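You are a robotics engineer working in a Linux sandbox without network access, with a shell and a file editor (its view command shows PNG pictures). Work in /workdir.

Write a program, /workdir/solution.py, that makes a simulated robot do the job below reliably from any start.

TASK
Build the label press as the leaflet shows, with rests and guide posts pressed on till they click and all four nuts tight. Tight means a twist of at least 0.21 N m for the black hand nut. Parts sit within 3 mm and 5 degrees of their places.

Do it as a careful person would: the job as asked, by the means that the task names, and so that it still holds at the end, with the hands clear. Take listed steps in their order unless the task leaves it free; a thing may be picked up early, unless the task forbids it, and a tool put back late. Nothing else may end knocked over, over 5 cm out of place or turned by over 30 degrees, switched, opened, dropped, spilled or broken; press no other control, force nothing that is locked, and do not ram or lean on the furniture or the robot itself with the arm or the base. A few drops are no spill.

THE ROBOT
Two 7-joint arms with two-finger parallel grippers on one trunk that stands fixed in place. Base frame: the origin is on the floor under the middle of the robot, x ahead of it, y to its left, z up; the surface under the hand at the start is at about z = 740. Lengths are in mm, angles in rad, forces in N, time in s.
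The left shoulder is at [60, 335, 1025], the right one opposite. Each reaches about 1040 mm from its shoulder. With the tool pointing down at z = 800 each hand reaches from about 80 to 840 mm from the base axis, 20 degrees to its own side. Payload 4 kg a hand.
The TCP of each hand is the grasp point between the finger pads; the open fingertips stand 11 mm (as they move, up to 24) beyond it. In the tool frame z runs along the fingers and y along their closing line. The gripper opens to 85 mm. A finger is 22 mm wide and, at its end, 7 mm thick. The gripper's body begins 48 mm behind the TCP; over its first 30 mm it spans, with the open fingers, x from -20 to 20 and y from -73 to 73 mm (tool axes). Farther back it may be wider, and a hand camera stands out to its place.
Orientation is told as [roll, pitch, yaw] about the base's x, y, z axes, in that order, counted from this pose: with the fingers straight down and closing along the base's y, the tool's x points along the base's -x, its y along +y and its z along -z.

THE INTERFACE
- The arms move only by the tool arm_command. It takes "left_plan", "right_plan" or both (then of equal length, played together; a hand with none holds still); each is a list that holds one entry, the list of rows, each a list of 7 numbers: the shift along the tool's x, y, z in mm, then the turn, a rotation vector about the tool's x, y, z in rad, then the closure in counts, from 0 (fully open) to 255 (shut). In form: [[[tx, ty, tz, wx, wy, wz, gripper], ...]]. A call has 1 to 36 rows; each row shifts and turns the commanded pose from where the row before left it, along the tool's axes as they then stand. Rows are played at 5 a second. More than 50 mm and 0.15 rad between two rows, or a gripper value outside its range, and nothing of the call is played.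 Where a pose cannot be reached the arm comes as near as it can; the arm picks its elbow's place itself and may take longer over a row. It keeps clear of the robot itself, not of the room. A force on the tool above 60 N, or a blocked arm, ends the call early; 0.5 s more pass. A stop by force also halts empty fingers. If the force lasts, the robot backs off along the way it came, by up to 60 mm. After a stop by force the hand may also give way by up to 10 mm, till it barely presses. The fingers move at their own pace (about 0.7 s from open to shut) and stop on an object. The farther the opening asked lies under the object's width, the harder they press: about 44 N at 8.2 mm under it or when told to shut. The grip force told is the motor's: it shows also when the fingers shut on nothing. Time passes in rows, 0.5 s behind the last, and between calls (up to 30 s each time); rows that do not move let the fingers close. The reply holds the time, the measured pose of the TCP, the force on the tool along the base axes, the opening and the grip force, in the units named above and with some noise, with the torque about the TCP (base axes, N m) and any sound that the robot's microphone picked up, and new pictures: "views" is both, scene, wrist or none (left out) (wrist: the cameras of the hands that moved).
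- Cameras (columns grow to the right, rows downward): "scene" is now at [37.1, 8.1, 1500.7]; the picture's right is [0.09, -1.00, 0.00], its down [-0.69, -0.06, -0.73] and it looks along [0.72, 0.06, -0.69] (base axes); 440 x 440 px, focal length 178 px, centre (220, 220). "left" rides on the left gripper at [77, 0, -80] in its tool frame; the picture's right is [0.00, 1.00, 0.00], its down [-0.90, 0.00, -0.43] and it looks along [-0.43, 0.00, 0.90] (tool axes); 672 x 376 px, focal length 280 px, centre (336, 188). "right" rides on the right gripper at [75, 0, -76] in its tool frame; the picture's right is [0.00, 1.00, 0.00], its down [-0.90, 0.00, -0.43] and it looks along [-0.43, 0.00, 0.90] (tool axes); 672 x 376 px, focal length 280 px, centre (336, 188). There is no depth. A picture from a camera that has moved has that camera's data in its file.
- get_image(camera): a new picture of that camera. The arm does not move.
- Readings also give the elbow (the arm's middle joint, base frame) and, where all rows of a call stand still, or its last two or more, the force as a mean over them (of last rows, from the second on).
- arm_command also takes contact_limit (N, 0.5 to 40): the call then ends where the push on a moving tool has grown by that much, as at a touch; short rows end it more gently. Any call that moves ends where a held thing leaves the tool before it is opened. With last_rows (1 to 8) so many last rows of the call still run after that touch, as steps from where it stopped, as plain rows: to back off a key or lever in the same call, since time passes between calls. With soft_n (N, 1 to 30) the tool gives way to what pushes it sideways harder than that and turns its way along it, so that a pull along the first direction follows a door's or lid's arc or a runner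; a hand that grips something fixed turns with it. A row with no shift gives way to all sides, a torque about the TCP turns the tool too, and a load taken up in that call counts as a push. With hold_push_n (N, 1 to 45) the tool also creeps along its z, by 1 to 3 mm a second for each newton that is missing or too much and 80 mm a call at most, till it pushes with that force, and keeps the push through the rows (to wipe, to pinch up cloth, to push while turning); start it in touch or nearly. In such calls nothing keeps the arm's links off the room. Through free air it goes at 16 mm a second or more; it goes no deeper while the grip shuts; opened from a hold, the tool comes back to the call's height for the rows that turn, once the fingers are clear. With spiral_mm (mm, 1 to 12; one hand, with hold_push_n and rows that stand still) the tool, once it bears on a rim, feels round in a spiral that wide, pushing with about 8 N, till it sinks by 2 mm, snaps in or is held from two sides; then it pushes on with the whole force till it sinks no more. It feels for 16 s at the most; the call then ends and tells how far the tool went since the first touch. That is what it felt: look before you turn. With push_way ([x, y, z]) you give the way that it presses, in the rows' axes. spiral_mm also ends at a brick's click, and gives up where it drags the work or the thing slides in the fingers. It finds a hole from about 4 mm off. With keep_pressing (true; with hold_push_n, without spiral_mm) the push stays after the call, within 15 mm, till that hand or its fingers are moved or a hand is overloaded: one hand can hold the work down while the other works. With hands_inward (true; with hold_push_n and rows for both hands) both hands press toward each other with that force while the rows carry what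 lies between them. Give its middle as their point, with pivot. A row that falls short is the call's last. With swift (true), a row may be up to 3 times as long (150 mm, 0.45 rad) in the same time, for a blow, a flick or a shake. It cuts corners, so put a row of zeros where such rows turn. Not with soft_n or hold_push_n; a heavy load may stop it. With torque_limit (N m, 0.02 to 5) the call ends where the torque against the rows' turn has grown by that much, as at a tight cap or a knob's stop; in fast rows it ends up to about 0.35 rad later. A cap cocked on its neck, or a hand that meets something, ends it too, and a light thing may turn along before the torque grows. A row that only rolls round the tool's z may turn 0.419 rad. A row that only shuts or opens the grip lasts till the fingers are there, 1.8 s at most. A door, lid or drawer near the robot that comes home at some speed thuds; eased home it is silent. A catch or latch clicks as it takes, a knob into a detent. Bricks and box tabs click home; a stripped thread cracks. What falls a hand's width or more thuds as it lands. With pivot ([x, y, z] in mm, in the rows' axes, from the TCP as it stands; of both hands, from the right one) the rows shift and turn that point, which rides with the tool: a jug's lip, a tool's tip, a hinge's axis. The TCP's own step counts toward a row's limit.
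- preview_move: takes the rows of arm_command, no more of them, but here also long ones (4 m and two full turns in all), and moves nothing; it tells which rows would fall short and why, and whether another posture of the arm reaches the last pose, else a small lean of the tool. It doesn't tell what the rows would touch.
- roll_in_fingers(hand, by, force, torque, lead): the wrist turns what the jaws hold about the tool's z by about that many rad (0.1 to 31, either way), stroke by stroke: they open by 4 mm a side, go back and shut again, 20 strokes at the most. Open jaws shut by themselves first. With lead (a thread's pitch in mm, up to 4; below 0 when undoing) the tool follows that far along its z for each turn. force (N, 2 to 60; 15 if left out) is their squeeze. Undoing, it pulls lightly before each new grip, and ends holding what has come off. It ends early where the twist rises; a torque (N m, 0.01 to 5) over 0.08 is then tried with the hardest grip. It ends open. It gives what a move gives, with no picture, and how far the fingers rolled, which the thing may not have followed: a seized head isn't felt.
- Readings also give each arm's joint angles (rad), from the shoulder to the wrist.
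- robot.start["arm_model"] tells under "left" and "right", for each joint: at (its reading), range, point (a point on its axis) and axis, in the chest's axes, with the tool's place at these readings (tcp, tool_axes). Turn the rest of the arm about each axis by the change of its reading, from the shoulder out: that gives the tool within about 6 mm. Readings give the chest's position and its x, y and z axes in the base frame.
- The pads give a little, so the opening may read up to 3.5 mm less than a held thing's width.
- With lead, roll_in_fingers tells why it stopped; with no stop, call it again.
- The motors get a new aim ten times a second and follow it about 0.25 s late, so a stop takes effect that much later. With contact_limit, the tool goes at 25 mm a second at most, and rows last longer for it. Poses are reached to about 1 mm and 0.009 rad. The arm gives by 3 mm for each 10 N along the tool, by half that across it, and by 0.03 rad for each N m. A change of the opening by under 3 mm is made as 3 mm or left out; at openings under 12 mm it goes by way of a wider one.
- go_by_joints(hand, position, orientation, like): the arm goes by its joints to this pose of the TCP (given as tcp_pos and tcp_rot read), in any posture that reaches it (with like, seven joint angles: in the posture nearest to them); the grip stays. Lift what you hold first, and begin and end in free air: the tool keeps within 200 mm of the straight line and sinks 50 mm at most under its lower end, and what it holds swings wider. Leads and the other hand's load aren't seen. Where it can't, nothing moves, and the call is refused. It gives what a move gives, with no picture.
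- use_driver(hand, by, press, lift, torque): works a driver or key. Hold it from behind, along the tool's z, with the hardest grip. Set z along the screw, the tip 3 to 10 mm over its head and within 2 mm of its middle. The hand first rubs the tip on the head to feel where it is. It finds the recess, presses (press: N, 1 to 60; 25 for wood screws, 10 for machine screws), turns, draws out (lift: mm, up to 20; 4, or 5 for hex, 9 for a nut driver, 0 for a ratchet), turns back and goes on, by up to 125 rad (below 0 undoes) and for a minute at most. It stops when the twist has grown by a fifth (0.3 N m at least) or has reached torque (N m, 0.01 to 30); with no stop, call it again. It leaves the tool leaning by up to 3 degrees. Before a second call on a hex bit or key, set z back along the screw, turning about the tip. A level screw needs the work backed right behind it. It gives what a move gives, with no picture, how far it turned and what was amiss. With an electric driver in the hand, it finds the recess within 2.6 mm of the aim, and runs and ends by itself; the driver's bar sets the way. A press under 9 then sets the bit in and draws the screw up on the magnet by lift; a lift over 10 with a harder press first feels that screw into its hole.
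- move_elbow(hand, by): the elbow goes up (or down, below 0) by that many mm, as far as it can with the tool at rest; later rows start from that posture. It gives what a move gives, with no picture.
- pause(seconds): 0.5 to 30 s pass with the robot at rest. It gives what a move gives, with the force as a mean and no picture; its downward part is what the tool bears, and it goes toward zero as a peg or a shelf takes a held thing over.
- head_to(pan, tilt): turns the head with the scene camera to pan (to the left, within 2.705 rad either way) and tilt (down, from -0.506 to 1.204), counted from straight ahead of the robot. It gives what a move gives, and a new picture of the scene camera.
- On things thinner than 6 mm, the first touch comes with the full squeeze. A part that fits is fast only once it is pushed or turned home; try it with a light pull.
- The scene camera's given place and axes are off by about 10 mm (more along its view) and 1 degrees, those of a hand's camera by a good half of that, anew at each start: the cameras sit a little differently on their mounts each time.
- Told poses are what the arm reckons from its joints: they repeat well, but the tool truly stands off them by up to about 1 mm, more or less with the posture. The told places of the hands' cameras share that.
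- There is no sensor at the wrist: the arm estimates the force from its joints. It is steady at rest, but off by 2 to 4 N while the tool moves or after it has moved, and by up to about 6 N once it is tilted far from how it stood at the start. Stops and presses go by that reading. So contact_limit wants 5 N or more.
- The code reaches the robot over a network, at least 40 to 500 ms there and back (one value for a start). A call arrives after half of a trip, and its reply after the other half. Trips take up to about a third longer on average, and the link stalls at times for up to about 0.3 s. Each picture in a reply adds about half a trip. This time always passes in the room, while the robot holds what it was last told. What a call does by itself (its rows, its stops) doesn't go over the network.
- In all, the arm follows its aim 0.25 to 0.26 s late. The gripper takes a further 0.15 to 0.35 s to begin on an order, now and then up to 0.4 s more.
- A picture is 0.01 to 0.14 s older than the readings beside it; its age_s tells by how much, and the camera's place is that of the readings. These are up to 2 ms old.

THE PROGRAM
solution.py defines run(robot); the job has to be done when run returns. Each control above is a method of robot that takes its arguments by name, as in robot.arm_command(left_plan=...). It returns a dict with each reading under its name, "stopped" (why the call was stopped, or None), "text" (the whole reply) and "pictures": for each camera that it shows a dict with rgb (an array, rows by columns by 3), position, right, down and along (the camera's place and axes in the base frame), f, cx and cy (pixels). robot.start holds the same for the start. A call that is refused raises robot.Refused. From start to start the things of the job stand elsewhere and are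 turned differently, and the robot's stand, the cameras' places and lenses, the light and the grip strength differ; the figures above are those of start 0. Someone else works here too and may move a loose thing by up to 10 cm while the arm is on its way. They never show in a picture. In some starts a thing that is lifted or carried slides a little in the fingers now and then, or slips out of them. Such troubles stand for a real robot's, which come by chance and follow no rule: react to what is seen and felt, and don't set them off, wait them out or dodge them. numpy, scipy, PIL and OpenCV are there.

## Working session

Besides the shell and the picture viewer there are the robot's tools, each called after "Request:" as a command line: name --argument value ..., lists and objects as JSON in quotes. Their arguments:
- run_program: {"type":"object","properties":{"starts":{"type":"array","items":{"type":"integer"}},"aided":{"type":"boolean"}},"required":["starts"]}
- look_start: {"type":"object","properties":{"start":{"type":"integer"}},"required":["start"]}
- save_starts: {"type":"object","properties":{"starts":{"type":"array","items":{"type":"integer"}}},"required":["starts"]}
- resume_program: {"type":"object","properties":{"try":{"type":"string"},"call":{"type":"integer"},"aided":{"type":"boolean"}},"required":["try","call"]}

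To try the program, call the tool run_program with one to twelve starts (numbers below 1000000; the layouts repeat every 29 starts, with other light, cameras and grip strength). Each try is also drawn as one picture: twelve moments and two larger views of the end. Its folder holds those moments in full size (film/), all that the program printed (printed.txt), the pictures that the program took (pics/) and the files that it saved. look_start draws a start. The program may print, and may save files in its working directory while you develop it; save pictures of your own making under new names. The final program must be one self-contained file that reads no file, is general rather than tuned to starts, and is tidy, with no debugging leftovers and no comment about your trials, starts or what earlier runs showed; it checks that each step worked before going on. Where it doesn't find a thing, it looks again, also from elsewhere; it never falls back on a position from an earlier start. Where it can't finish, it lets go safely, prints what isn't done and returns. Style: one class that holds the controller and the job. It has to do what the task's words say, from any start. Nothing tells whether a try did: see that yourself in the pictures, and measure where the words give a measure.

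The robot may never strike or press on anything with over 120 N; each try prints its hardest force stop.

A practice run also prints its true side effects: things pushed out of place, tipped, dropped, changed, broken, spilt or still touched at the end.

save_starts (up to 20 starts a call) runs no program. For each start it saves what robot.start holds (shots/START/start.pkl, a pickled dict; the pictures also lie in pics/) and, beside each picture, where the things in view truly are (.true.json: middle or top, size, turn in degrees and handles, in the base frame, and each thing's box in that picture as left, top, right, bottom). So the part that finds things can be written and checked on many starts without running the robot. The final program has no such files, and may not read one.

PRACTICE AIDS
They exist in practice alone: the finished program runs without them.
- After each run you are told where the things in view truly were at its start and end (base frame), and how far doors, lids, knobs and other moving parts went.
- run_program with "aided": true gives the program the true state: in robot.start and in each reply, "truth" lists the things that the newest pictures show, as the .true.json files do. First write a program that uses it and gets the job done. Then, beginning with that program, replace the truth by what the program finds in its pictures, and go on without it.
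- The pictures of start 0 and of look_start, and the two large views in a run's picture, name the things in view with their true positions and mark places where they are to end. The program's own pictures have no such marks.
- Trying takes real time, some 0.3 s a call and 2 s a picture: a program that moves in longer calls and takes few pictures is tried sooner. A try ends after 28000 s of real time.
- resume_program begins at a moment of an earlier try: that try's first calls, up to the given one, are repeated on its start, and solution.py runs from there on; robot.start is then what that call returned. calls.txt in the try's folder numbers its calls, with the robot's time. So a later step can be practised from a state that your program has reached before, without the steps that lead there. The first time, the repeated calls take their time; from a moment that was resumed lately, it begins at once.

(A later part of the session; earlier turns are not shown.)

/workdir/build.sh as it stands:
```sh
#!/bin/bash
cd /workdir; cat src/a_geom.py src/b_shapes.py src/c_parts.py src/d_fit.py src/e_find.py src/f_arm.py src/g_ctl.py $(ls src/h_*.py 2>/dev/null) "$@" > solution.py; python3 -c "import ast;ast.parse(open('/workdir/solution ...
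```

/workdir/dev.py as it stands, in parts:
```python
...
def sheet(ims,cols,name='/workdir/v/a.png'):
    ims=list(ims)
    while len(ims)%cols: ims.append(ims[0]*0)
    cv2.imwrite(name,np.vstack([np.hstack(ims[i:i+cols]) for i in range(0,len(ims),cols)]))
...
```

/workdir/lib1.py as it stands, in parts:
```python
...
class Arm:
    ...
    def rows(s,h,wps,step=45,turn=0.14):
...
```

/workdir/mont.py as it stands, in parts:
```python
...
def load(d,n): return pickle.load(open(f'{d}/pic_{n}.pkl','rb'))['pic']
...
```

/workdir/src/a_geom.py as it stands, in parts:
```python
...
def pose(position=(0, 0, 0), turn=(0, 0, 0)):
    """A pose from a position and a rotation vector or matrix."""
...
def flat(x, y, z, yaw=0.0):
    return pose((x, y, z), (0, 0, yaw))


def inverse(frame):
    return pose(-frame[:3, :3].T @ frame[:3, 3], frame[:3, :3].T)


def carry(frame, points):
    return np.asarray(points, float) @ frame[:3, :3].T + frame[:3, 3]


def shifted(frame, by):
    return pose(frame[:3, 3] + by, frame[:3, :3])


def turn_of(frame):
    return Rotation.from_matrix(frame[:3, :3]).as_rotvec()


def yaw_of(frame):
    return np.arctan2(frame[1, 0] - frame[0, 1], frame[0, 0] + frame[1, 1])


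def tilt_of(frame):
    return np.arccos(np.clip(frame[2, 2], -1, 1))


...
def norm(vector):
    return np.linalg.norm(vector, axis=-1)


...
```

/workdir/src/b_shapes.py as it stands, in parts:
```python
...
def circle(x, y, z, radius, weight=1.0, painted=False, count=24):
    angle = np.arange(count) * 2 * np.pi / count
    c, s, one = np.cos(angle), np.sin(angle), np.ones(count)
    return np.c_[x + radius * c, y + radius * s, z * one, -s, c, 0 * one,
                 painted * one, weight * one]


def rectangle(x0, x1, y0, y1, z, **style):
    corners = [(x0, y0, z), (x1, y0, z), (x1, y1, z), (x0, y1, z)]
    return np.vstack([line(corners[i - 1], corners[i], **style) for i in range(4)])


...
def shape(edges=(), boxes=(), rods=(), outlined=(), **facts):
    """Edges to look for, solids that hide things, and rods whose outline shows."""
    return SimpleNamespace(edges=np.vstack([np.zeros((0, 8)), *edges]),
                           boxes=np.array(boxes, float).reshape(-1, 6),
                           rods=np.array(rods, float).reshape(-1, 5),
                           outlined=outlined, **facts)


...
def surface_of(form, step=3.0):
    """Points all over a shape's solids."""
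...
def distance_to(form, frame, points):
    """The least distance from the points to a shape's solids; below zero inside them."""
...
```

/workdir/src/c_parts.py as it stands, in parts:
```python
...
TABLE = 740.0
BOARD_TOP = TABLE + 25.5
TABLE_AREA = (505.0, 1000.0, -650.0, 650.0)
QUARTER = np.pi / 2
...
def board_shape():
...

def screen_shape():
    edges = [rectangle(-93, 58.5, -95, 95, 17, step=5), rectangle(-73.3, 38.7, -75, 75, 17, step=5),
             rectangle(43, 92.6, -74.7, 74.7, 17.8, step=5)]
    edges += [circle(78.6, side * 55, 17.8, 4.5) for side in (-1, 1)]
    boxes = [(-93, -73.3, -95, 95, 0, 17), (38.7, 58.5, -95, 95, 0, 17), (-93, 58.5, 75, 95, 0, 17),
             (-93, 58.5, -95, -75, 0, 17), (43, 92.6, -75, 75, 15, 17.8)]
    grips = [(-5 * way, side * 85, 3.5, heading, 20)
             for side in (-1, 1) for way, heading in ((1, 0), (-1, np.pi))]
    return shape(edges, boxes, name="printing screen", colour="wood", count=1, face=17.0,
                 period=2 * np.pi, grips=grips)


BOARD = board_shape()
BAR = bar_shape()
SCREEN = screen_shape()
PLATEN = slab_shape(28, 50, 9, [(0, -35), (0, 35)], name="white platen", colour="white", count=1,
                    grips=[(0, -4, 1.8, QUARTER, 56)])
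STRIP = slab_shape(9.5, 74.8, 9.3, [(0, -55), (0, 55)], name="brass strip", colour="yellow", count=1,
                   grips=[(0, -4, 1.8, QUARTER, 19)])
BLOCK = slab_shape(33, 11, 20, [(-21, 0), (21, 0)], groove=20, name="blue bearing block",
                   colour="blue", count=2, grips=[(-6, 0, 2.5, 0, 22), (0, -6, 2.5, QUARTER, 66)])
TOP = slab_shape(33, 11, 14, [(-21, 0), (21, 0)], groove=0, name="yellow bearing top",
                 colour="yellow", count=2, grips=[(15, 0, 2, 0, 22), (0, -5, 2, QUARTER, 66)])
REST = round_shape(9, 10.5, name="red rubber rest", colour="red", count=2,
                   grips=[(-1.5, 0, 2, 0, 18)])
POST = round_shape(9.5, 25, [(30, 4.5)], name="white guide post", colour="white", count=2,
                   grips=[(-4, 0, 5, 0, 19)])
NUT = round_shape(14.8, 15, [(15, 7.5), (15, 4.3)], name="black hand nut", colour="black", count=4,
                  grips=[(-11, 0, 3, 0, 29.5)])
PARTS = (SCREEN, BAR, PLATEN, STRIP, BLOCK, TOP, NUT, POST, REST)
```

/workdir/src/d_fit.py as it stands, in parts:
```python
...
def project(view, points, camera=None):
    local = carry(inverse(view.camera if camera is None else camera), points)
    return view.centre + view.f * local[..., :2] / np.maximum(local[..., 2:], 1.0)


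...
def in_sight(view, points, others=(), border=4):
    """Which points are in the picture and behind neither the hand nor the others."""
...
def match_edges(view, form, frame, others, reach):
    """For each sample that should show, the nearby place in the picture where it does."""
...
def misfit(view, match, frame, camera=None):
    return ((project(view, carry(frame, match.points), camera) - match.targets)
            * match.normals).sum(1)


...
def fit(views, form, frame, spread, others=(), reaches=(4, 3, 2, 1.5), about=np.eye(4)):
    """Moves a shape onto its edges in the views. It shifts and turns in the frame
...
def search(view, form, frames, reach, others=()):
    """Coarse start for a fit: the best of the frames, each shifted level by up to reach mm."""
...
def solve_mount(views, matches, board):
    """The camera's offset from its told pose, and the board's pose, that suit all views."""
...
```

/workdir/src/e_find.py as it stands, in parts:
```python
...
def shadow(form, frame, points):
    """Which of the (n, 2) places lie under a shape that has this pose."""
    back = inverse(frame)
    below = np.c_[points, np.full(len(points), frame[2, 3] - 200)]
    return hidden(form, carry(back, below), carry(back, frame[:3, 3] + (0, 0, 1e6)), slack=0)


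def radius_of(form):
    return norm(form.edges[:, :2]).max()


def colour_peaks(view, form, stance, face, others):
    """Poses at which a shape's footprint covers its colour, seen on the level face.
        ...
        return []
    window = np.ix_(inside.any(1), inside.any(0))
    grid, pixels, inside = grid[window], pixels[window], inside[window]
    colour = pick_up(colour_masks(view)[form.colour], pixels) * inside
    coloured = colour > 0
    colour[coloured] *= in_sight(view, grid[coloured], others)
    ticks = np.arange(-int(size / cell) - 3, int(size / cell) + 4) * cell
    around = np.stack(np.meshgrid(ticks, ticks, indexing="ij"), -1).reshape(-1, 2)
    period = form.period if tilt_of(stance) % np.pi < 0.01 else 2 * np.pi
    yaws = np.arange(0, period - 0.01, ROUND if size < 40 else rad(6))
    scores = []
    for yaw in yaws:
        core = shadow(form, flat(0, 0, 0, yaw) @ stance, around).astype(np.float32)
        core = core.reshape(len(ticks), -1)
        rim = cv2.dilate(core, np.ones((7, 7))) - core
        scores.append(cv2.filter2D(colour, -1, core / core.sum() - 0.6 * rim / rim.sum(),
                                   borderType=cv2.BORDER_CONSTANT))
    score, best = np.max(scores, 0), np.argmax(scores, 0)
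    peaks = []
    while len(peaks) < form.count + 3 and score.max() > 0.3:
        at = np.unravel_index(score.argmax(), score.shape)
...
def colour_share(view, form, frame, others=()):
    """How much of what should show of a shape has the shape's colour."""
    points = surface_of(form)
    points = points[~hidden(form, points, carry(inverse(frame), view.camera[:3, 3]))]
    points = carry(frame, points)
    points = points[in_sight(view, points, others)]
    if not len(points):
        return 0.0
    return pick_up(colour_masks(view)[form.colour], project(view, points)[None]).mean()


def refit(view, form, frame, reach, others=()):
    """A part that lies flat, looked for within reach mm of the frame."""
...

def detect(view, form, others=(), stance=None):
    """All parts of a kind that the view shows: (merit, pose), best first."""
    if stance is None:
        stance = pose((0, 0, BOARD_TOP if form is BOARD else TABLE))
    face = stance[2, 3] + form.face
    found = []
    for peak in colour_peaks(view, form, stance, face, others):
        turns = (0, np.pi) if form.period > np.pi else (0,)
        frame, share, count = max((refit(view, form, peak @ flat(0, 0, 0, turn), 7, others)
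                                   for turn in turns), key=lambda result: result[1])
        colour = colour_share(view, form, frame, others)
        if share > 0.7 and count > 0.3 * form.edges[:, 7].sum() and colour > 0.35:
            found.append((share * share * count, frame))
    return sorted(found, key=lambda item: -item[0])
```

View /workdir/start0/pics/000_scene.png

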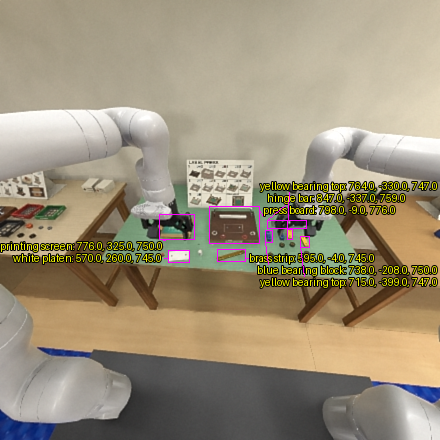

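```bash
cd /workdir && cat >> dev.py <<'EOF'

import glob,json
def views_of(run):
    d=f'/workdir/runs/{run}'
    pngs=[p for p in sorted(glob.glob(d+'/pics/*.png')) if not os.path.basename(p).startswith('000_')]
    return d,pngs
def rv(run,n):
    d,pngs=views_of(run)
    D=pickle.load(open(f'{d}/view_{n}.pkl','rb'))
    rgb=D['rgb'] if 'rgb' in D else np.ascontiguousarray(cv2.imread(pngs[n-1])[...,::-1])
    D['rgb']=rgb
    D.update(image=cv2.GaussianBlur(rgb.astype(np.float32),(0,0),0.6),tensor=None,masks=None)
    return SimpleNamespace(**D)
def raw(v,sc=1,label=None):
    im=cv2.resize(np.ascontiguousarray(v.rgb[...,::-1]),None,fx=sc,fy=sc,interpolation=cv2.INTER_CUBIC if sc>1 else cv2.INTER_AREA)
    cv2.putText(im,str(label if label is not None else v.n),(5,15),0,0.5,(0,255,255),1)
    return im
EOF
python3 -c "
from dev import *
sheet([raw(rv('007_start13',n),0.62) for n in range(1,17)],4)
"; cat shots/13/pics/000_scene.true.json | head -50
```

```text
{"time_s": 0.0, "things": [{"name": "press board", "centre": [756.0, -17.0, 776.0], "size": [270.0, 240.0, 71.0], "yaw": -88.0, "tilt": 0, "foot_top_z": [740.0, 811.0], "box": [194, 156, 250, 199]}, {"name": "white platen", "centre": [576.0, 227.0, 745.0], "size": [100.0, 56.0, 10.0], "yaw": -100.0, "tilt": 0, "foot_top_z": [740.0, 749.0], "box": [157, 202, 182, 215]}, {"name": "hinge bar", "centre": [886.0, -324.0, 759.0], "size": [248.0, 42.0, 37.0], "yaw": -67.0, "tilt": 0, "foot_top_z": [740.0, 777.0], "box": [254, 159, 283, 171]}, {"name": "printing screen", "centre": [780.0, 291.0, 750.0], "size": [190.0, 186.0, 20.0], "yaw": -98.0, "tilt": 0, "foot_top_z": [740.0, 760.0], "box": [138, 164, 183, 193]}, {"name": "brass strip", "centre": [568.0, 6.0, 745.0], "size": [150.0, 19.0, 10.0], "yaw": -98.0, "tilt":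 0, "foot_top_z": [740.0, 750.0], "box": [201, 206, 233, 213]}, {"name": "blue bearing block", "centre": [725.0, -195.0, 750.0], "size": [22.0, 66.0, 20.0], "yaw": -72.0, "tilt": 0, "foot_top_z": [740.0, 760.0], "box": [251, 178, 261, 190]}, {"name": "yellow bearing top", "centre": [739.0, -332.0, 747.0], "size": [22.0, 66.0, 14.0], "yaw": -81.0, "tilt": 0, "foot_top_z": [740.0, 754.0], "box": [278, 176, 286, 187]}, {"name": "blue bearing block", "centre": [718.0, -279.0, 750.0], "size": [22.0, 66.0, 20.0], "yaw": -96.0, "tilt": 0, "foot_top_z": [740.0, 760.0], "box": [269, 178, 275, 191]}, {"name": "yellow bearing top", "centre": [760.0, -394.0, 747.0], "size": [22.0, 66.0, 14.0], "yaw": -88.0, "tilt": 0, "foot_top_z": [740.0, 754.0], "box": [289, 173, 297, 184]}, {"name": "red rubber rest", "centre": [544.0, 311.0, 746.0], "size": [18.0, 18.0, 12.0], "yaw": -79.0, "tilt": 0, "foot_top_z": [740.0, 752.0]}, {"name": "red rubber rest", "centre": [627.0, 429.0, 746.0], "size": [18.0, 18.0, 12.0], "yaw": -128.0, "tilt": 0, "foot_top_z": [740.0, 752.0]}, {"name": "white guide post", "centre": [603.0, 129.0, 755.0], "size": [19.0, 19.0, 30.0], "yaw": -85.0, "tilt": 0, "foot_top_z": [740.0, 770.0]}, {"name": "white guide post", "centre": [599.0, -136.0, 755.0], "size": [19.0, 19.0, 30.0], "yaw": -74.0, "tilt": 0, "foot_top_z": [740.0, 770.0]}, {"name": "black hand nut", "centre": [627.0, -214.0, 748.0], "size": [30.0, 30.0, 16.0], "yaw": -109.0, "tilt": 0, "foot_top_z": [740.0, 756.0], "box": [259, 195, 265, 201]}, {"name": "black hand nut", "centre": [559.0, -189.0, 748.0], "size": [30.0, 30.0, 16.0], "yaw": -83.0, "tilt": 0, "foot_top_z": [740.0, 756.0], "box": [256, 206, 262, 213]}, {"name": "black hand nut", "centre": [563.0, -334.0, 748.0], "size": [30.0, 30.0, 16.0], "yaw":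 -87.0, "tilt": 0, "foot_top_z": [740.0, 756.0], "box": [286, 205, 293, 212]}]}
```

View /workdir/v/a.png

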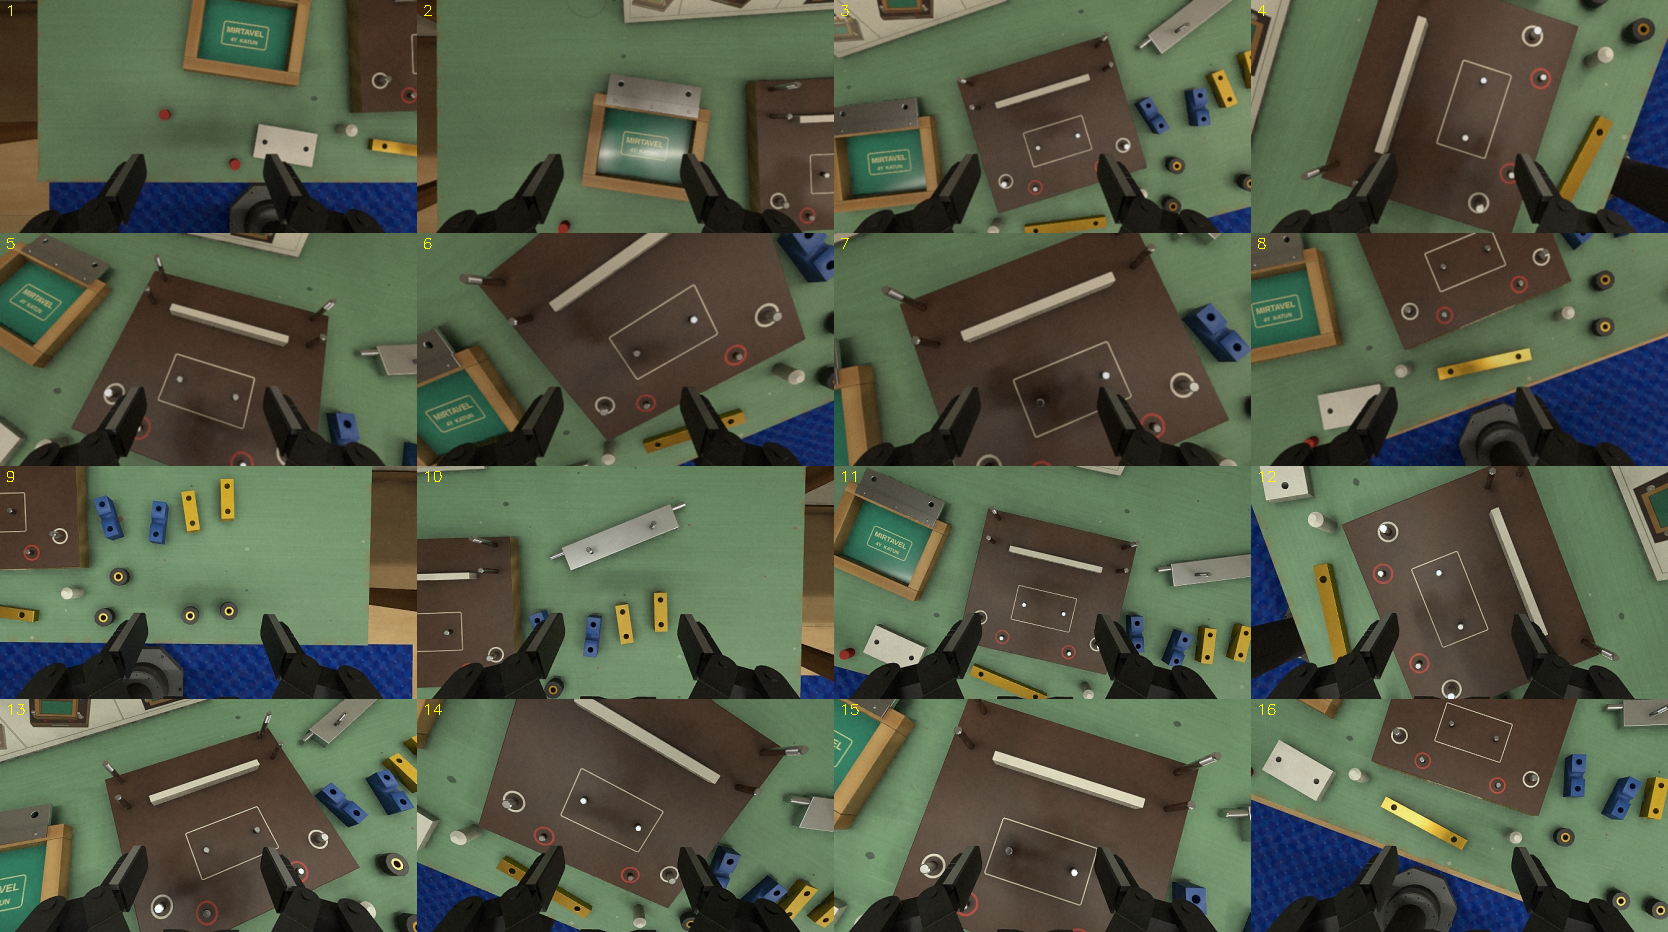

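```bash
cd /workdir && cat > m7.py <<'EOF'
from dev import *
import time
def sight_board(view,guess,reach,turns):
    frames=[shifted(guess,(0,0,z))@flat(0,0,0,a) for z in range(-20,21,5) for a in turns]
    F=search(view,BOARD,frames,reach)
    return fit([view],BOARD,F,(5,5,5,.02,.02,.02),about=F,reaches=(5,4,3,2,1.5))
out={}
for s in (0,8,13,17,20,27):
    run=f'007_start{s}'
    tr=[t for t in json.load(open(f'shots/{s}/pics/000_scene.true.json'))['things'] if t['name']=='press board'][0]
    print(s,tr['centre'],tr['yaw']+90)
    for h,n0 in (('left',3),('right',11)):
        V=[rv(run,n) for n in range(n0,n0+5)]
        t=time.time()
        pk=colour_peaks(V[0],BOARD,pose((0,0,BOARD_TOP)),BOARD_TOP,())
        print('  peaks',[(p[:2,3].round(),round(np.degrees(yaw_of(p)))) for p in pk],round(time.time()-t,1))
        cands=[sight_board(V[0],pk[0]@flat(0,0,0,k*QUARTER),20,np.arange(-4,5)*0.02) for k in range(4)]
        print('  cands',[round(c[1],2) for c in cands],round(time.time()-t,1))
        F=max(cands,key=lambda c:c[1])[0]
        B=flat(*F[:2,3],BOARD_TOP,yaw_of(F)); fx=np.eye(4); M=[]; qs=[]
        for i,v in enumerate(V):
            v.camera=v.told@fx
            F,q,n=sight_board(v,B,20,(-.02,0,.02)); qs.append(round(q,2))
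            M.append(match_edges(v,BOARD,F,(),1.5))
            fx,B,r=solve_mount(V[:i+1],M,flat(*B[:2,3],BOARD_TOP,yaw_of(B)))
        print('  ',h,qs,fx[:3,3],np.degrees(turn_of(fx)),B[:3,3],round(np.degrees(yaw_of(B)),2),round(r,2),round(time.time()-t,2))
        out[s,h]=fx,B
pickle.dump(out,open('fix7.pkl','wb'))
EOF
python3 m7.py
```

```text
0 [798.0, -9.0, 776.0] 3.0
  peaks [(array([793.,  -9.]), 6), (array([787.,  45.]), 6), (array([799., -62.]), 6), (array([847.,  -3.]), 6)] 0.3
  cands [np.float64(1.0), np.float64(0.28), np.float64(0.44), np.float64(0.29)] 2.7
   left [np.float64(1.0), np.float64(1.0), np.float64(0.99), np.float64(0.99), np.float64(0.99)] [-0.24 -4.62 -1.49] [0.28 0.02 0.5 ] [798.5   -7.91 764.37] 3.28 0.17 4.59
  peaks [(array([787.,  -9.]), 6), (array([793.,  45.]), 6), (array([841.,   3.]), 12), (array([781., -62.]), 174)] 0.3
  cands [np.float64(0.96), np.float64(0.29), np.float64(0.43), np.float64(0.31)] 2.6
   right [np.float64(0.96), np.float64(1.0), np.float64(1.0), np.float64(1.0), np.float64(0.99)] [  3.73  -2.76 -18.08] [ 0.25 -0.1  -0.27] [796.32  -7.39 764.91] 3.2 0.14 4.14
8 [743.0, -21.0, 776.0] 1.0
  peaks [(array([746., -21.]), 0), (array([799., -15.]), 0), (array([758.,  33.]), 174), (array([752., -74.]), 0)] 0.3
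  cands [np.float64(0.99), np.float64(0.28), np.float64(0.39), np.float64(0.27)] 2.3
   left [np.float64(0.99), np.float64(0.99), np.float64(0.99), np.float64(0.98), np.float64(0.97)] [-0.39  2.72 -2.96] [-0.17  0.4  -0.23] [744.46 -20.91 765.55] 1.37 0.15 3.87
  peaks [(array([746., -21.]), 6), (array([740.,  33.]), 6), (array([793.,   9.]), 150), (array([740., -74.]), 174)] 0.4
  cands [np.float64(0.97), np.float64(0.25), np.float64(0.38), np.float64(0.2)] 2.4
   right [np.float64(0.97), np.float64(0.99), np.float64(0.99), np.float64(0.99), np.float64(0.99)] [  3.42   3.1  -15.16] [ 0.38 -0.08  0.14] [743.36 -20.91 765.05] 1.27 0.13 3.82
13 [756.0, -17.0, 776.0] 2.0
  peaks [(array([758., -15.]), 6), (array([752.,  39.]), 0), (array([811.,  -9.]), 0), (array([752., -68.]), 0)] 0.4
  cands [np.float64(0.96), np.float64(0.25), np.float64(0.42), np.float64(0.28)] 2.7
   left [np.float64(0.96), np.float64(1.0), np.float64(0.99), np.float64(0.98), np.float64(0.98)] [  1.62  -2.89 -10.69] [ 0.29  0.32 -0.05] [755.88 -16.45 765.57] 2.56 0.23 4.49
  peaks [(array([758., -15.]), 6), (array([752.,  39.]), 6), (array([811.,  -9.]), 90), (array([752., -68.]), 174)] 0.4
  cands [np.float64(0.97), np.float64(0.31), np.float64(0.42), np.float64(0.29)] 2.4
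   right [np.float64(0.97), np.float64(0.99), np.float64(1.0), np.float64(0.99), np.float64(0.99)] [  1.36  -1.26 -14.17] [-0.47  0.32 -0.04] [755.17 -16.79 763.71] 1.85 0.22 3.89
17 [735.0, -22.0, 776.0] 0.0
  peaks [(array([728., -21.]), 0), (array([781., -15.]), 6), (array([752.,  33.]), 168), (array([734., -74.]), 174)] 0.3
  cands [np.float64(0.98), np.float64(0.29), np.float64(0.39), np.float64(0.3)] 2.2
   left [np.float64(0.98), np.float64(0.99), np.float64(0.99), np.float64(0.97), np.float64(0.98)] [-4.58 -0.09 -9.54] [ 0.35  0.52 -0.11] [733.83 -22.37 765.29] 0.09 0.14 3.76
  peaks [(array([734., -21.]), 0), (array([787., -15.]), 168), (array([740.,  33.]), 6), (array([746., -74.]), 6)] 0.4
  cands [np.float64(0.98), np.float64(0.28), np.float64(0.34), np.float64(0.23)] 2.5
   right [np.float64(0.98), np.float64(1.0), np.float64(0.99), np.float64(0.99), np.float64(0.98)] [-0.86 -1.12 10.32] [0.09 0.34 0.12] [734.53 -22.75 764.89] 0.08 0.16 4.33
20 [792.0, 20.0, 776.0] 2.0
  peaks [(array([799.,  33.]), 0), (array([793., -21.]), 0), (array([859.,  33.]), 6), (array([728.,  27.]), 0)] 0.3
  cands [np.float64(0.98), np.float64(0.21), np.float64(0.4), np.float64(0.21)] 2.3
   left [np.float64(0.98), np.float64(0.99), np.float64(0.99), np.float64(0.99), np.float64(0.99)] [10.9   1.78 -1.69] [-0.15  0.27 -0.63] [791.87  19.01 765.79] 2.32 0.17 3.8
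  peaks [(array([793.,  21.]), 0), (array([793., -39.]), 0), (array([728.,  15.]), 6), (array([793.,  80.]), 0)] 0.3
  cands [np.float64(1.0), np.float64(0.3), np.float64(0.45), np.float64(0.3)] 2.4
   right [np.float64(1.0), np.float64(0.99), np.float64(1.0), np.float64(0.98), np.float64(0.98)] [-2.2   0.4   6.67] [ 0.11  0.11 -0.  ] [792.21  20.47 764.75] 2.36 0.2 4.33
27 [799.0, 24.0, 776.0] -2.0
  peaks [(array([799.,  33.]), 0), (array([799., -27.]), 0), (array([853.,  27.]), 174), (array([799.,  92.]), 0)] 0.3
  cands [np.float64(0.99), np.float64(0.27), np.float64(0.43), np.float64(0.25)] 2.6
   left [np.float64(0.99), np.float64(1.0), np.float64(0.99), np.float64(0.99), np.float64(0.99)] [ 6.88 -3.64  8.21] [-0.05  0.1  -0.  ] [799.01  23.79 765.62] -1.76 0.13 4.18
  peaks [(array([793.,  27.]), 0), (array([793., -33.]), 0), (array([728.,  27.]), 0), (array([799.,  80.]), 0)] 0.3
  cands [np.float64(1.0), np.float64(0.26), np.float64(0.46), np.float64(0.3)] 2.5
   right [np.float64(1.0), np.float64(0.99), np.float64(1.0), np.float64(0.98), np.float64(0.98)] [-1.36 -3.19  5.71] [0.16 0.33 0.43] [799.17  23.48 764.83] -1.62 0.12 4.13
```

```bash
cd /workdir && cat > m8.py <<'EOF'
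from dev import *
from scipy.optimize import least_squares
C=pickle.load(open('fix7.pkl','rb'))
for s in (0,8,13,17,20,27):
    run=f'007_start{s}'
    for h,n0 in (('left',3),('right',11)):
        V=[rv(run,n) for n in range(n0,n0+5)]
        fx,B=C[s,h]; M=[]; own=[]
        for v in V:
            v.camera=v.told@fx
            F,q,n=fit([v],BOARD,B,(5,5,5,.02,.02,.02),about=B,reaches=(3,2,1.5))
            m=match_edges(v,BOARD,F,(),1.5); M.append(m); own.append(np.median(np.abs(misfit(v,m,F))))
        def res(x):
            off=pose(x[:3],x[3:6]); F=B@flat(*x[6:10]); out=[]
            for v,m in zip(V,M):
                L=carry(inverse(v.told@off),carry(F,m.points)); p=L[:,:2]/L[:,2:]
                if len(x)>10:
                    p=p*(1+x[10]+x[11]*(p**2).sum(1,keepdims=True))+x[12:14]/v.f
                out.append(np.sqrt(m.weights)*((v.centre+v.f*p-m.targets)*m.normals).sum(1))
            return np.concatenate(out)
        x0=np.r_[fx[:3,3],turn_of(fx),0,0,0,0]
        a=least_squares(res,x0,loss='cauchy',f_scale=0.5,x_scale='jac'); b=least_squares(res,np.r_[a.x,0,0,0,0],loss='cauchy',f_scale=0.5,x_scale='jac')
        print(s,h,round(V[0].f,1),'own',np.round(np.mean(own),3),round(np.median(abs(a.fun)),3),round(np.median(abs(b.fun)),3),'f %.4f k1 %.4f c %.2f %.2f'%tuple(b.x[10:]),b.x[:3],(B@flat(*b.x[6:10]))[:3,3],round(np.degrees(yaw_of(B@flat(*b.x[6:10]))),2))
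EOF
python3 m8.py
```

```text
0 left 280.5 own 0.111 0.137 0.121 f 0.0003 k1 -0.0025 c -0.66 -0.05 [-0.67 -4.7  -1.27] [798.53  -8.   764.33] 3.18
0 right 280.5 own 0.097 0.115 0.096 f 0.0004 k1 -0.0022 c 0.81 0.01 [  4.27  -2.82 -18.08] [796.36  -7.29 765.02] 3.3
8 left 280.5 own 0.135 0.118 0.113 f -0.0007 k1 -0.0040 c -1.13 0.03 [-0.76  2.67 -2.5 ] [744.52 -20.91 765.53] 1.42
8 right 280.5 own 0.104 0.115 0.113 f 0.0016 k1 -0.0013 c 0.13 0.23 [  3.66   3.29 -15.37] [743.37 -20.92 764.99] 1.2
13 left 280.5 own 0.15 0.184 0.165 f 0.0040 k1 -0.0042 c -0.29 0.11 [  1.54  -2.96 -11.08] [755.97 -16.46 765.48] 2.63
13 right 280.5 own 0.133 0.185 0.172 f 0.0006 k1 -0.0025 c 0.15 -0.35 [  1.37  -1.5  -13.91] [755.15 -16.86 763.54] 1.8
17 left 280.5 own 0.109 0.11 0.106 f 0.0031 k1 -0.0029 c -0.10 -0.56 [-4.65 -0.2  -9.73] [733.91 -22.4  765.15] 0.15
17 right 280.5 own 0.136 0.134 0.131 f -0.0023 k1 -0.0024 c 0.19 0.04 [-0.75 -1.13 11.03] [734.52 -22.77 764.81] -0.02
20 left 280.5 own 0.123 0.14 0.117 f -0.0012 k1 -0.0025 c 0.28 -0.51 [10.92  1.52 -1.16] [791.88  19.06 765.72] 2.43
20 right 280.5 own 0.122 0.169 0.13 f 0.0001 k1 -0.0027 c 0.94 -0.55 [-1.81  0.22  7.01] [792.27  20.46 764.69] 2.34
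27 left 280.5 own 0.107 0.112 0.102 f 0.0022 k1 -0.0013 c 0.30 -0.57 [ 6.95 -3.79  7.96] [799.02  23.77 765.56] -1.76
27 right 280.5 own 0.122 0.112 0.106 f 0.0012 k1 -0.0010 c 0.32 0.26 [-1.22 -3.2   5.68] [799.29  23.38 764.69] -1.7
```

```bash
cd /workdir && cat > m9.py <<'EOF'
from dev import *
import time,sys
from multiprocessing import Pool
C=pickle.load(open('fix7.pkl','rb'))
NM={'white platen':PLATEN,'hinge bar':BAR,'printing screen':SCREEN,'brass strip':STRIP,'blue bearing block':BLOCK,'yellow bearing top':TOP,'red rubber rest':REST,'white guide post':POST,'black hand nut':NUT}
def truth(s):
    T=[]
    for f in glob.glob(f'shots/{s}/pics/*.true.json'):
        for t in json.load(open(f))['things']:
            if t['name'] in NM and not any(t['name']==u['name'] and t['centre']==u['centre'] for u in T): T.append(t)
    return T
def job(a):
    s,n=a
    v=rv(f'007_start{s}',n); v.camera=v.told@C[s,v.hand][0]; B=C[s,v.hand][1]; T=truth(s); rows=[]
    others=[(BOARD,B)]
    for form in PARTS:
        for peak in colour_peaks(v,form,pose((0,0,TABLE)),TABLE+form.face,others):
            turns = (0, np.pi) if form.period > np.pi else (0,)
            F, share, count = max((refit(v, form, peak @ flat(0, 0, 0, turn), 7, others) for turn in turns), key=lambda result: result[1])
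            col=colour_share(v,form,F,others)
            d=min([norm(np.array(t['centre'][:2])-F[:2,3]) for t in T if NM[t['name']] is form],default=999)
            rows.append((form.name,s,n,F[0,3],F[1,3],np.degrees(yaw_of(F)),share,count/form.edges[:,7].sum(),col,d))
    return rows
if __name__=='__main__':
    with Pool(8) as p: R=sum(p.map(job,[(s,n) for s in (0,8,13,17,20,27) for n in (1,2,3,5,8,9,10,11,13,16)]),[])
    pickle.dump(R,open('m9.pkl','wb'))
    for form in PARTS:
        r=np.array([x[1:] for x in R if x[0]==form.name])
        good=r[r[:,-1]<3]; bad=r[r[:,-1]>=3]
        q=lambda a: np.percentile(a,[0,10,50,100]) if len(a) else ''
        print(form.name,len(good),'share',q(good[:,5]),'count',q(good[:,6]),'col',q(good[:,7]),'d',q(good[:,8]))
        bad=bad[np.argsort(-bad[:,5])][:6]
        for b in bad:
            if b[5]>0.5: print('     bad',b)
EOF
nproc; python3 m9.py
```

```text
2
printing screen 4 share [0.46 0.46 0.48 1.  ] count [0.43 0.54 0.82 0.89] col [0.31 0.32 0.33 0.67] d [1.38 1.51 1.98 2.53]
     bad [   8.      2.    764.75  317.01 -170.6     0.92    0.6     0.46   28.69]
     bad [  17.      2.    761.57  305.91 -179.84    0.83    0.61    0.45   30.45]
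     bad [ 13.     2.   746.08 296.31 171.79   0.79   0.54   0.49  34.33]
     bad [ 17.     8.   793.8  284.39  90.66   0.77   0.32   0.4   22.68]
     bad [  20.      2.    762.63  306.4  -163.23    0.77    0.58    0.5    34.39]
     bad [  0.     8.   779.98 302.75  92.55   0.68   0.32   0.39  22.6 ]
hinge bar 10 share [0.88 0.9  0.94 0.99] count [0.42 0.79 0.97 0.97] col [0.7  0.75 0.79 0.9 ] d [0.42 0.44 1.12 2.58]
     bad [   0.     11.    844.59 -329.73    2.16    0.94    0.64    0.78    7.66]
     bad [  13.     13.    875.85 -311.26   22.02    0.9     0.61    0.68   16.28]
     bad [ 13.     2.   997.86 231.02   4.18   0.9    0.45   0.65 566.18]
     bad [  27.      2.    981.84  142.33 -174.23    0.89    0.44    0.61  481.18]
     bad [  17.      3.    868.55 -297.76   14.89    0.88    0.76    0.83   11.17]
     bad [  13.     11.    879.07 -317.49   22.11    0.88    0.67    0.81    9.5 ]
white platen 20 share [0.71 0.77 0.93 0.99] count [0.32 0.46 0.62 0.68] col [0.74 0.77 0.85 0.94] d [0.34 0.46 1.16 2.57]
     bad [  0.     5.   994.76  52.88   3.84   0.75   0.43   0.71 472.57]
     bad [ 27.     2.   844.14 288.78 175.13   0.75   0.62   0.7  271.27]
     bad [  0.     2.   842.23 355.14   2.13   0.75   0.62   0.7  288.38]
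     bad [  0.     2.   844.33 301.21   2.33   0.75   0.62   0.71 277.41]
     bad [ 27.     2.   848.94 343.25 174.61   0.74   0.62   0.69 292.99]
     bad [ 13.     2.   850.45 307.69 171.74   0.72   0.62   0.69 286.07]
brass strip 15 share [0.75 0.75 0.98 1.  ] count [0.23 0.34 0.66 0.67] col [0.39 0.45 0.71 0.84] d [0.35 0.4  0.92 2.27]
     bad [  0.     3.   608.2  -29.84  23.6    0.96   0.26   0.72  29.02]
     bad [ 13.     1.   570.04  20.76 172.19   0.81   0.4    0.62  14.9 ]
     bad [  0.    16.   597.5  -10.86  23.5    0.78   0.67   0.38   7.3 ]
     bad [  0.     9.   598.92 -11.18  23.36   0.77   0.4    0.61   8.18]
     bad [ 13.     8.   569.57  23.32 172.51   0.77   0.66   0.67  17.39]
     bad [ 27.     3.   758.85 225.81  84.99   0.75   0.46   0.37 290.45]
blue bearing block 59 share [0.57 0.95 0.98 1.  ] count [0.35 0.55 0.67 0.67] col [0.6  0.64 0.71 0.81] d [0.13 0.4  1.03 2.86]
     bad [   0.     13.    735.52 -205.81    1.8     0.99    0.67    0.68    3.31]
     bad [   0.     13.    748.44 -275.69    5.92    0.99    0.64    0.76    3.45]
     bad [  13.     16.    714.21 -277.8    -6.26    0.98    0.67    0.78    3.97]
     bad [  13.     16.    721.69 -194.83   17.67    0.97    0.67    0.71    3.32]
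     bad [  13.     13.    722.26 -191.78   17.73    0.96    0.65    0.69    4.23]
     bad [  13.     13.    714.7  -273.97   -6.13    0.96    0.66    0.7     6.02]
yellow bearing top 47 share [0.5  0.82 0.96 1.  ] count [0.32 0.48 0.61 0.62] col [0.56 0.69 0.76 0.87] d [0.13 0.35 1.06 2.88]
     bad [   0.     11.    761.47 -328.21  169.37    1.      0.61    0.68    3.1 ]
     bad [  13.     11.    755.56 -391.39    1.81    1.      0.5     0.79    5.15]
     bad [  13.     16.    734.33 -331.19    8.7     0.98    0.54    0.77    4.74]
     bad [   0.     13.    760.86 -327.37  169.16    0.95    0.6     0.77    4.09]
     bad [  13.     10.    747.29 -329.8     8.57    0.73    0.61    0.59    8.57]
     bad [   8.      3.    735.97 -328.53   -1.58    0.66    0.59    0.65    9.99]
black hand nut 26 share [0.39 0.65 0.9  0.98] count [0.98 0.98 0.99 1.  ] col [0.23 0.28 0.36 0.42] d [0.18 0.3  1.03 2.92]
     bad [  17.      9.    611.45 -378.94    0.      1.      0.95    0.32   94.64]
     bad [   0.      9.    630.44 -386.4     0.      1.      0.95    0.29   80.66]
     bad [  13.      9.    570.94 -397.87    0.      0.98    0.98    0.3    64.36]
     bad [  20.      9.    584.75 -374.57    0.      0.98    0.97    0.3    77.62]
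     bad [   8.      9.    658.58 -308.89    0.      0.97    0.98    0.26   71.79]
     bad [  27.      9.    684.56 -302.02    0.      0.94    0.98    0.25  112.77]
white guide post 42 share [0.42 0.8  0.89 0.97] count [0.71 1.01 1.1  1.1 ] col [0.44 0.45 0.53 0.88] d [0.22 0.43 0.93 2.72]
     bad [   8.      9.    572.33 -139.77    0.      0.62    1.1     0.3     9.86]
     bad [ 13.     2.   755.9  245.79   0.     0.62   0.93   0.75 192.4 ]
     bad [ 13.    11.   818.92 208.44   0.     0.58   1.1    0.3  230.07]
     bad [ 13.    13.   972.79  13.66   0.     0.56   1.06   0.39 387.36]
     bad [  13.     10.    895.3  -379.84    0.      0.55    1.09    0.85  383.74]
     bad [  20.     11.    835.49 -322.81    0.      0.54    0.82    0.78  378.46]
red rubber rest 20 share [0.88 0.96 0.98 1.  ] count [0.59 0.74 0.92 0.94] col [0.32 0.35 0.47 0.59] d [0.56 0.74 1.24 2.34]
     bad [ 13.    11.   547.99 312.65   0.     1.     0.94   0.58   4.32]
     bad [  0.    11.   623.81 354.32   0.     0.65   0.77   0.26  12.16]
     bad [  8.    11.   586.75 335.39   0.     0.64   0.83   0.28  12.07]
     bad [ 17.     8.   593.71 359.2    0.     0.6    0.94   0.31  11.81]
     bad [  0.     8.   619.73 352.66   0.     0.53   0.94   0.36  12.46]
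```

```bash
cd /workdir && python3 - <<'EOF'
import re
p='src/c_parts.py'; s=open(p).read()
a=s.index('def screen_shape():'); b=s.index('BOARD = board_shape()')
s=s[:a]+'''def screen_shape():
    edges = [rectangle(-75.7, 75.7, -95, 95, 17, step=5), rectangle(-56, 56, -75, 75, 17, step=5),
             rectangle(60.3, 109.9, -74.7, 74.7, 17.8, step=5)]
    edges += [circle(95.9, side * 55, 17.8, 4.5) for side in (-1, 1)]
    wood = [(-75.7, -56, -95, 95, 0, 17), (56, 75.7, -95, 95, 0, 17),
            (-75.7, 75.7, 75, 95, 0, 17), (-75.7, 75.7, -95, -75, 0, 17)]
    grips = [(25 - 8 * way, side * 85, 3.5, heading, 20)
             for side in (-1, 1) for way, heading in ((1, 0), (-1, np.pi))]
    return shape(edges, wood + [(60.3, 109.9, -75, 75, 15, 17.8)], name="printing screen",
                 colour="wood", coloured=shape(boxes=wood), count=1, face=17.0,
                 period=2 * np.pi, grips=grips)


'''+s[b:]
s=s.replace("grips=[(-4, 0, 5, 0, 19)])","grips=[(-10, 0, 4, 0, 19)])")
s=s.replace("TABLE_AREA = (505.0, 1000.0, -650.0, 650.0)","TABLE_AREA = (510.0, 1000.0, -645.0, 645.0)")
open(p,'w').write(s)

p='src/e_find.py'; s=open(p).read()
s=s.replace("core = shadow(form, flat(0, 0, 0, yaw) @ stance, around).astype(np.float32)","core = shadow(body, flat(0, 0, 0, yaw) @ stance, around).astype(np.float32)")
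s=s.replace('''    period = form.period if tilt_of(stance) % np.pi < 0.01 else 2 * np.pi
''','''    period = min(form.period, np.pi) if tilt_of(stance) % np.pi < 0.01 else 2 * np.pi
    body = getattr(form, "coloured", form)
''')
s=s.replace("    points = surface_of(form)\n    points = points[~hidden","    points = surface_of(getattr(form, \"coloured\", form))\n    points = points[~hidden")
a=s.index('def detect(')
s=s[:a]+'''def shows_whole(view, form, frame, others=()):
    """Whether a part would lie within the picture, near enough and mostly uncovered."""
    points = carry(frame, form.edges[:, :3])
    pixels, eye = project(view, points), view.camera[:3, 3]
    return (((pixels > 2) & (pixels < np.array(view.image.shape[1::-1]) - 3)).all()
            and norm(frame[:2, 3] - eye[:2]) < eye[2] - frame[2, 3]
            and in_sight(view, points, others).mean() > 0.7)


def confirm(view, form, frame, reach, others=()):
    """The share of a part's edges that show near the frame (0 if it isn't there), and its pose."""
    frame, share, _ = refit(view, form, frame, reach, others)
    there = (share > 0.78 and shows_whole(view, form, frame, others)
             and colour_share(view, form, frame, others) > 0.2)
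    return share * there, frame


def detect(view, form, others=(), stance=None):
    """The poses of the parts of a kind that the view shows, best first."""
    if stance is None:
        stance = pose((0, 0, TABLE))
    turns = (0, np.pi) if form.period > np.pi else (0,)
    found = [confirm(view, form, peak @ flat(0, 0, 0, turn), 6 + 0.15 * radius_of(form), others)
             for peak in colour_peaks(view, form, stance, stance[2, 3] + form.face, others)
             for turn in turns]
    return [frame for share, frame in sorted(found, key=lambda item: -item[0]) if share]


def sight_board(view, guess, turns):
    """The board near the guess, as a camera shows it whose pose is only roughly known."""
    frames = [shifted(guess, (0, 0, z)) @ flat(0, 0, 0, turn)
              for z in range(-20, 21, 5) for turn in turns]
    frame = search(view, BOARD, frames, 20)
    return fit([view], BOARD, frame, (5, 5, 5, 0.02, 0.02, 0.02), (), (5, 4, 3, 2, 1.5), frame)


def detect_board(view):
    """The board's pose, or None."""
    for peak in colour_peaks(view, BOARD, pose((0, 0, BOARD_TOP)), BOARD_TOP, ())[:2]:
        for quarters in (0, 2, 1, 3):
            frame, share, count = sight_board(view, peak @ flat(0, 0, 0, quarters * QUARTER),
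                                              np.arange(-4, 5) * 0.02)
            if share > 0.8 and count > 150:
                return flat(*frame[:2, 3], BOARD_TOP, yaw_of(frame))
    return None


'''
open(p,'w').write(s)
EOF
cat > m10.py <<'EOF'
from m9 import *
def job(s):
    T=truth(s); out=[]
    for n in (1,2,3,8,9,10,11,16):
        v=rv(f'007_start{s}',n); v.camera=v.told@C[s,v.hand][0]; B=C[s,v.hand][1]
        others=[(BOARD,B)]; line_=[]; t=time.time()
        for form in PARTS:
            for F in detect(v,form,others):
                if any(distance_to(f,G,carry(F,surface_of(form)))<-1 for f,G in others[1:]): continue
                others.append((form,F))
                d=min([norm(np.array(t_['centre'][:2])-carry(F,(17.25*(form is SCREEN),0,0))[:2]) for t_ in T if NM[t_['name']] is form],default=999)
                line_.append(f"{form.name.split()[-1]} {d:.0f}")
        out.append(f"{s} {n} {time.time()-t:.1f}s: "+', '.join(line_))
    return out
if __name__=='__main__':
    with Pool(2) as p: print('\n'.join(sum(p.map(job,(0,8,13,17,20,27)),[])))
EOF
OMP_NUM_THREADS=1 OPENBLAS_NUM_THREADS=1 python3 m10.py
```

```text
0 1 1.8s: post 2, rest 2, rest 2
0 2 1.4s: screen 1
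0 3 1.9s: block 2, block 2, block 2
0 8 1.9s: strip 1, post 2, post 1
0 9 1.3s: block 1, block 1, top 2, top 2, top 1, nut 81, nut 1, nut 1, nut 1, post 0
0 10 1.8s: bar 1, block 2, block 2, block 2, top 2, top 2, top 2
0 11 2.1s: top 3, top 3
0 16 1.8s: strip 2, strip 2, block 2, block 2, post 2
8 1 1.7s: platen 2, platen 2, platen 2, post 1, rest 2, rest 1
8 2 1.5s: screen 1
8 3 1.9s: block 2, block 2, block 2, block 2
8 8 2.0s: platen 1, strip 1, nut 3, nut 1, post 1, post 1
8 9 1.3s: block 1, block 1, block 1, block 1, top 1, top 1, top 1, top 1, nut 1, nut 72, nut 1, nut 0, post 1
8 10 1.7s: bar 1, block 1, block 1, block 1
8 11 2.1s: platen 1
8 16 1.8s: block 1, nut 72, nut 72, nut 0, post 0, post 1
13 1 1.7s: platen 1, platen 1, platen 1, post 1, rest 1, rest 2
13 2 1.4s: screen 0
13 3 2.3s: block 0, block 0, block 0
13 8 2.7s: strip 1, post 1, post 1
13 9 1.3s: block 1, block 2, top 2, top 2, top 2, top 2, nut 1, nut 64, nut 1, nut 1, post 2
13 10 1.7s: bar 1, block 2, block 2, top 1, top 1, top 2, top 2, top 2
13 11 2.2s: 
13 16 1.9s: block 4, block 3, nut 3, post 2, post 2
17 1 1.9s: platen 1, platen 1, platen 1, post 2, rest 2, rest 1
17 2 1.9s: screen 1
17 3 2.5s: block 2, block 2, block 1, post 1
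17 8 2.3s: platen 1, platen 1, strip 1, post 1
17 9 1.3s: block 2, top 1, top 1, top 1, top 1, top 1, nut 95, nut 1, post 1
17 10 1.9s: bar 1, block 1, block 1, block 1, top 1, top 1, top 0, top 0, top 0, nut 1
17 11 2.3s: platen 2, block 1, block 1
17 16 1.9s: block 1, post 2
20 1 2.0s: post 1, rest 2, rest 1
20 2 1.9s: screen 2
20 3 2.1s: bar 3, block 1, block 1, block 1, block 1, top 2
20 8 1.7s: nut 1, post 1, post 1
20 9 1.2s: block 0, block 0, top 1, top 1, top 1, top 0, top 0, nut 78, nut 0, nut 0
20 10 1.7s: bar 0, block 1, block 1, block 1, top 0, top 0, top 0, top 1, top 1
20 11 1.9s: platen 1, block 1, post 1
20 16 2.0s: platen 1, platen 1, block 1, post 1, post 1
27 1 2.4s: platen 0, platen 0, rest 1, rest 1
27 2 1.7s: screen 0
27 3 1.9s: block 0, block 0, block 0, block 0, top 1, top 1, top 1, post 1, post 1
27 8 1.8s: post 0, rest 1
27 9 1.2s: block 1, block 1, block 1, top 1, top 1, top 1, top 1, top 1, nut 113, post 1
27 10 1.8s: bar 1, block 1, block 1, block 1, block 1, top 1, top 1, top 1, top 1, top 1, nut 113, post 1
27 11 2.2s: platen 2, block 0, block 0, block 1, block 1, block 1, post 1, rest 1
27 16 2.1s: block 1, block 1, block 1, nut 0, post 1, post 1
```

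```bash
cd /workdir && python3 -c "
from dev import *
sheet([raw(rv(f'007_start{s}',n),1,f'{s}/{n}') for s,n in ((17,9),(27,9),(20,1),(20,8))],2)
"
```

```text
(no output)
```

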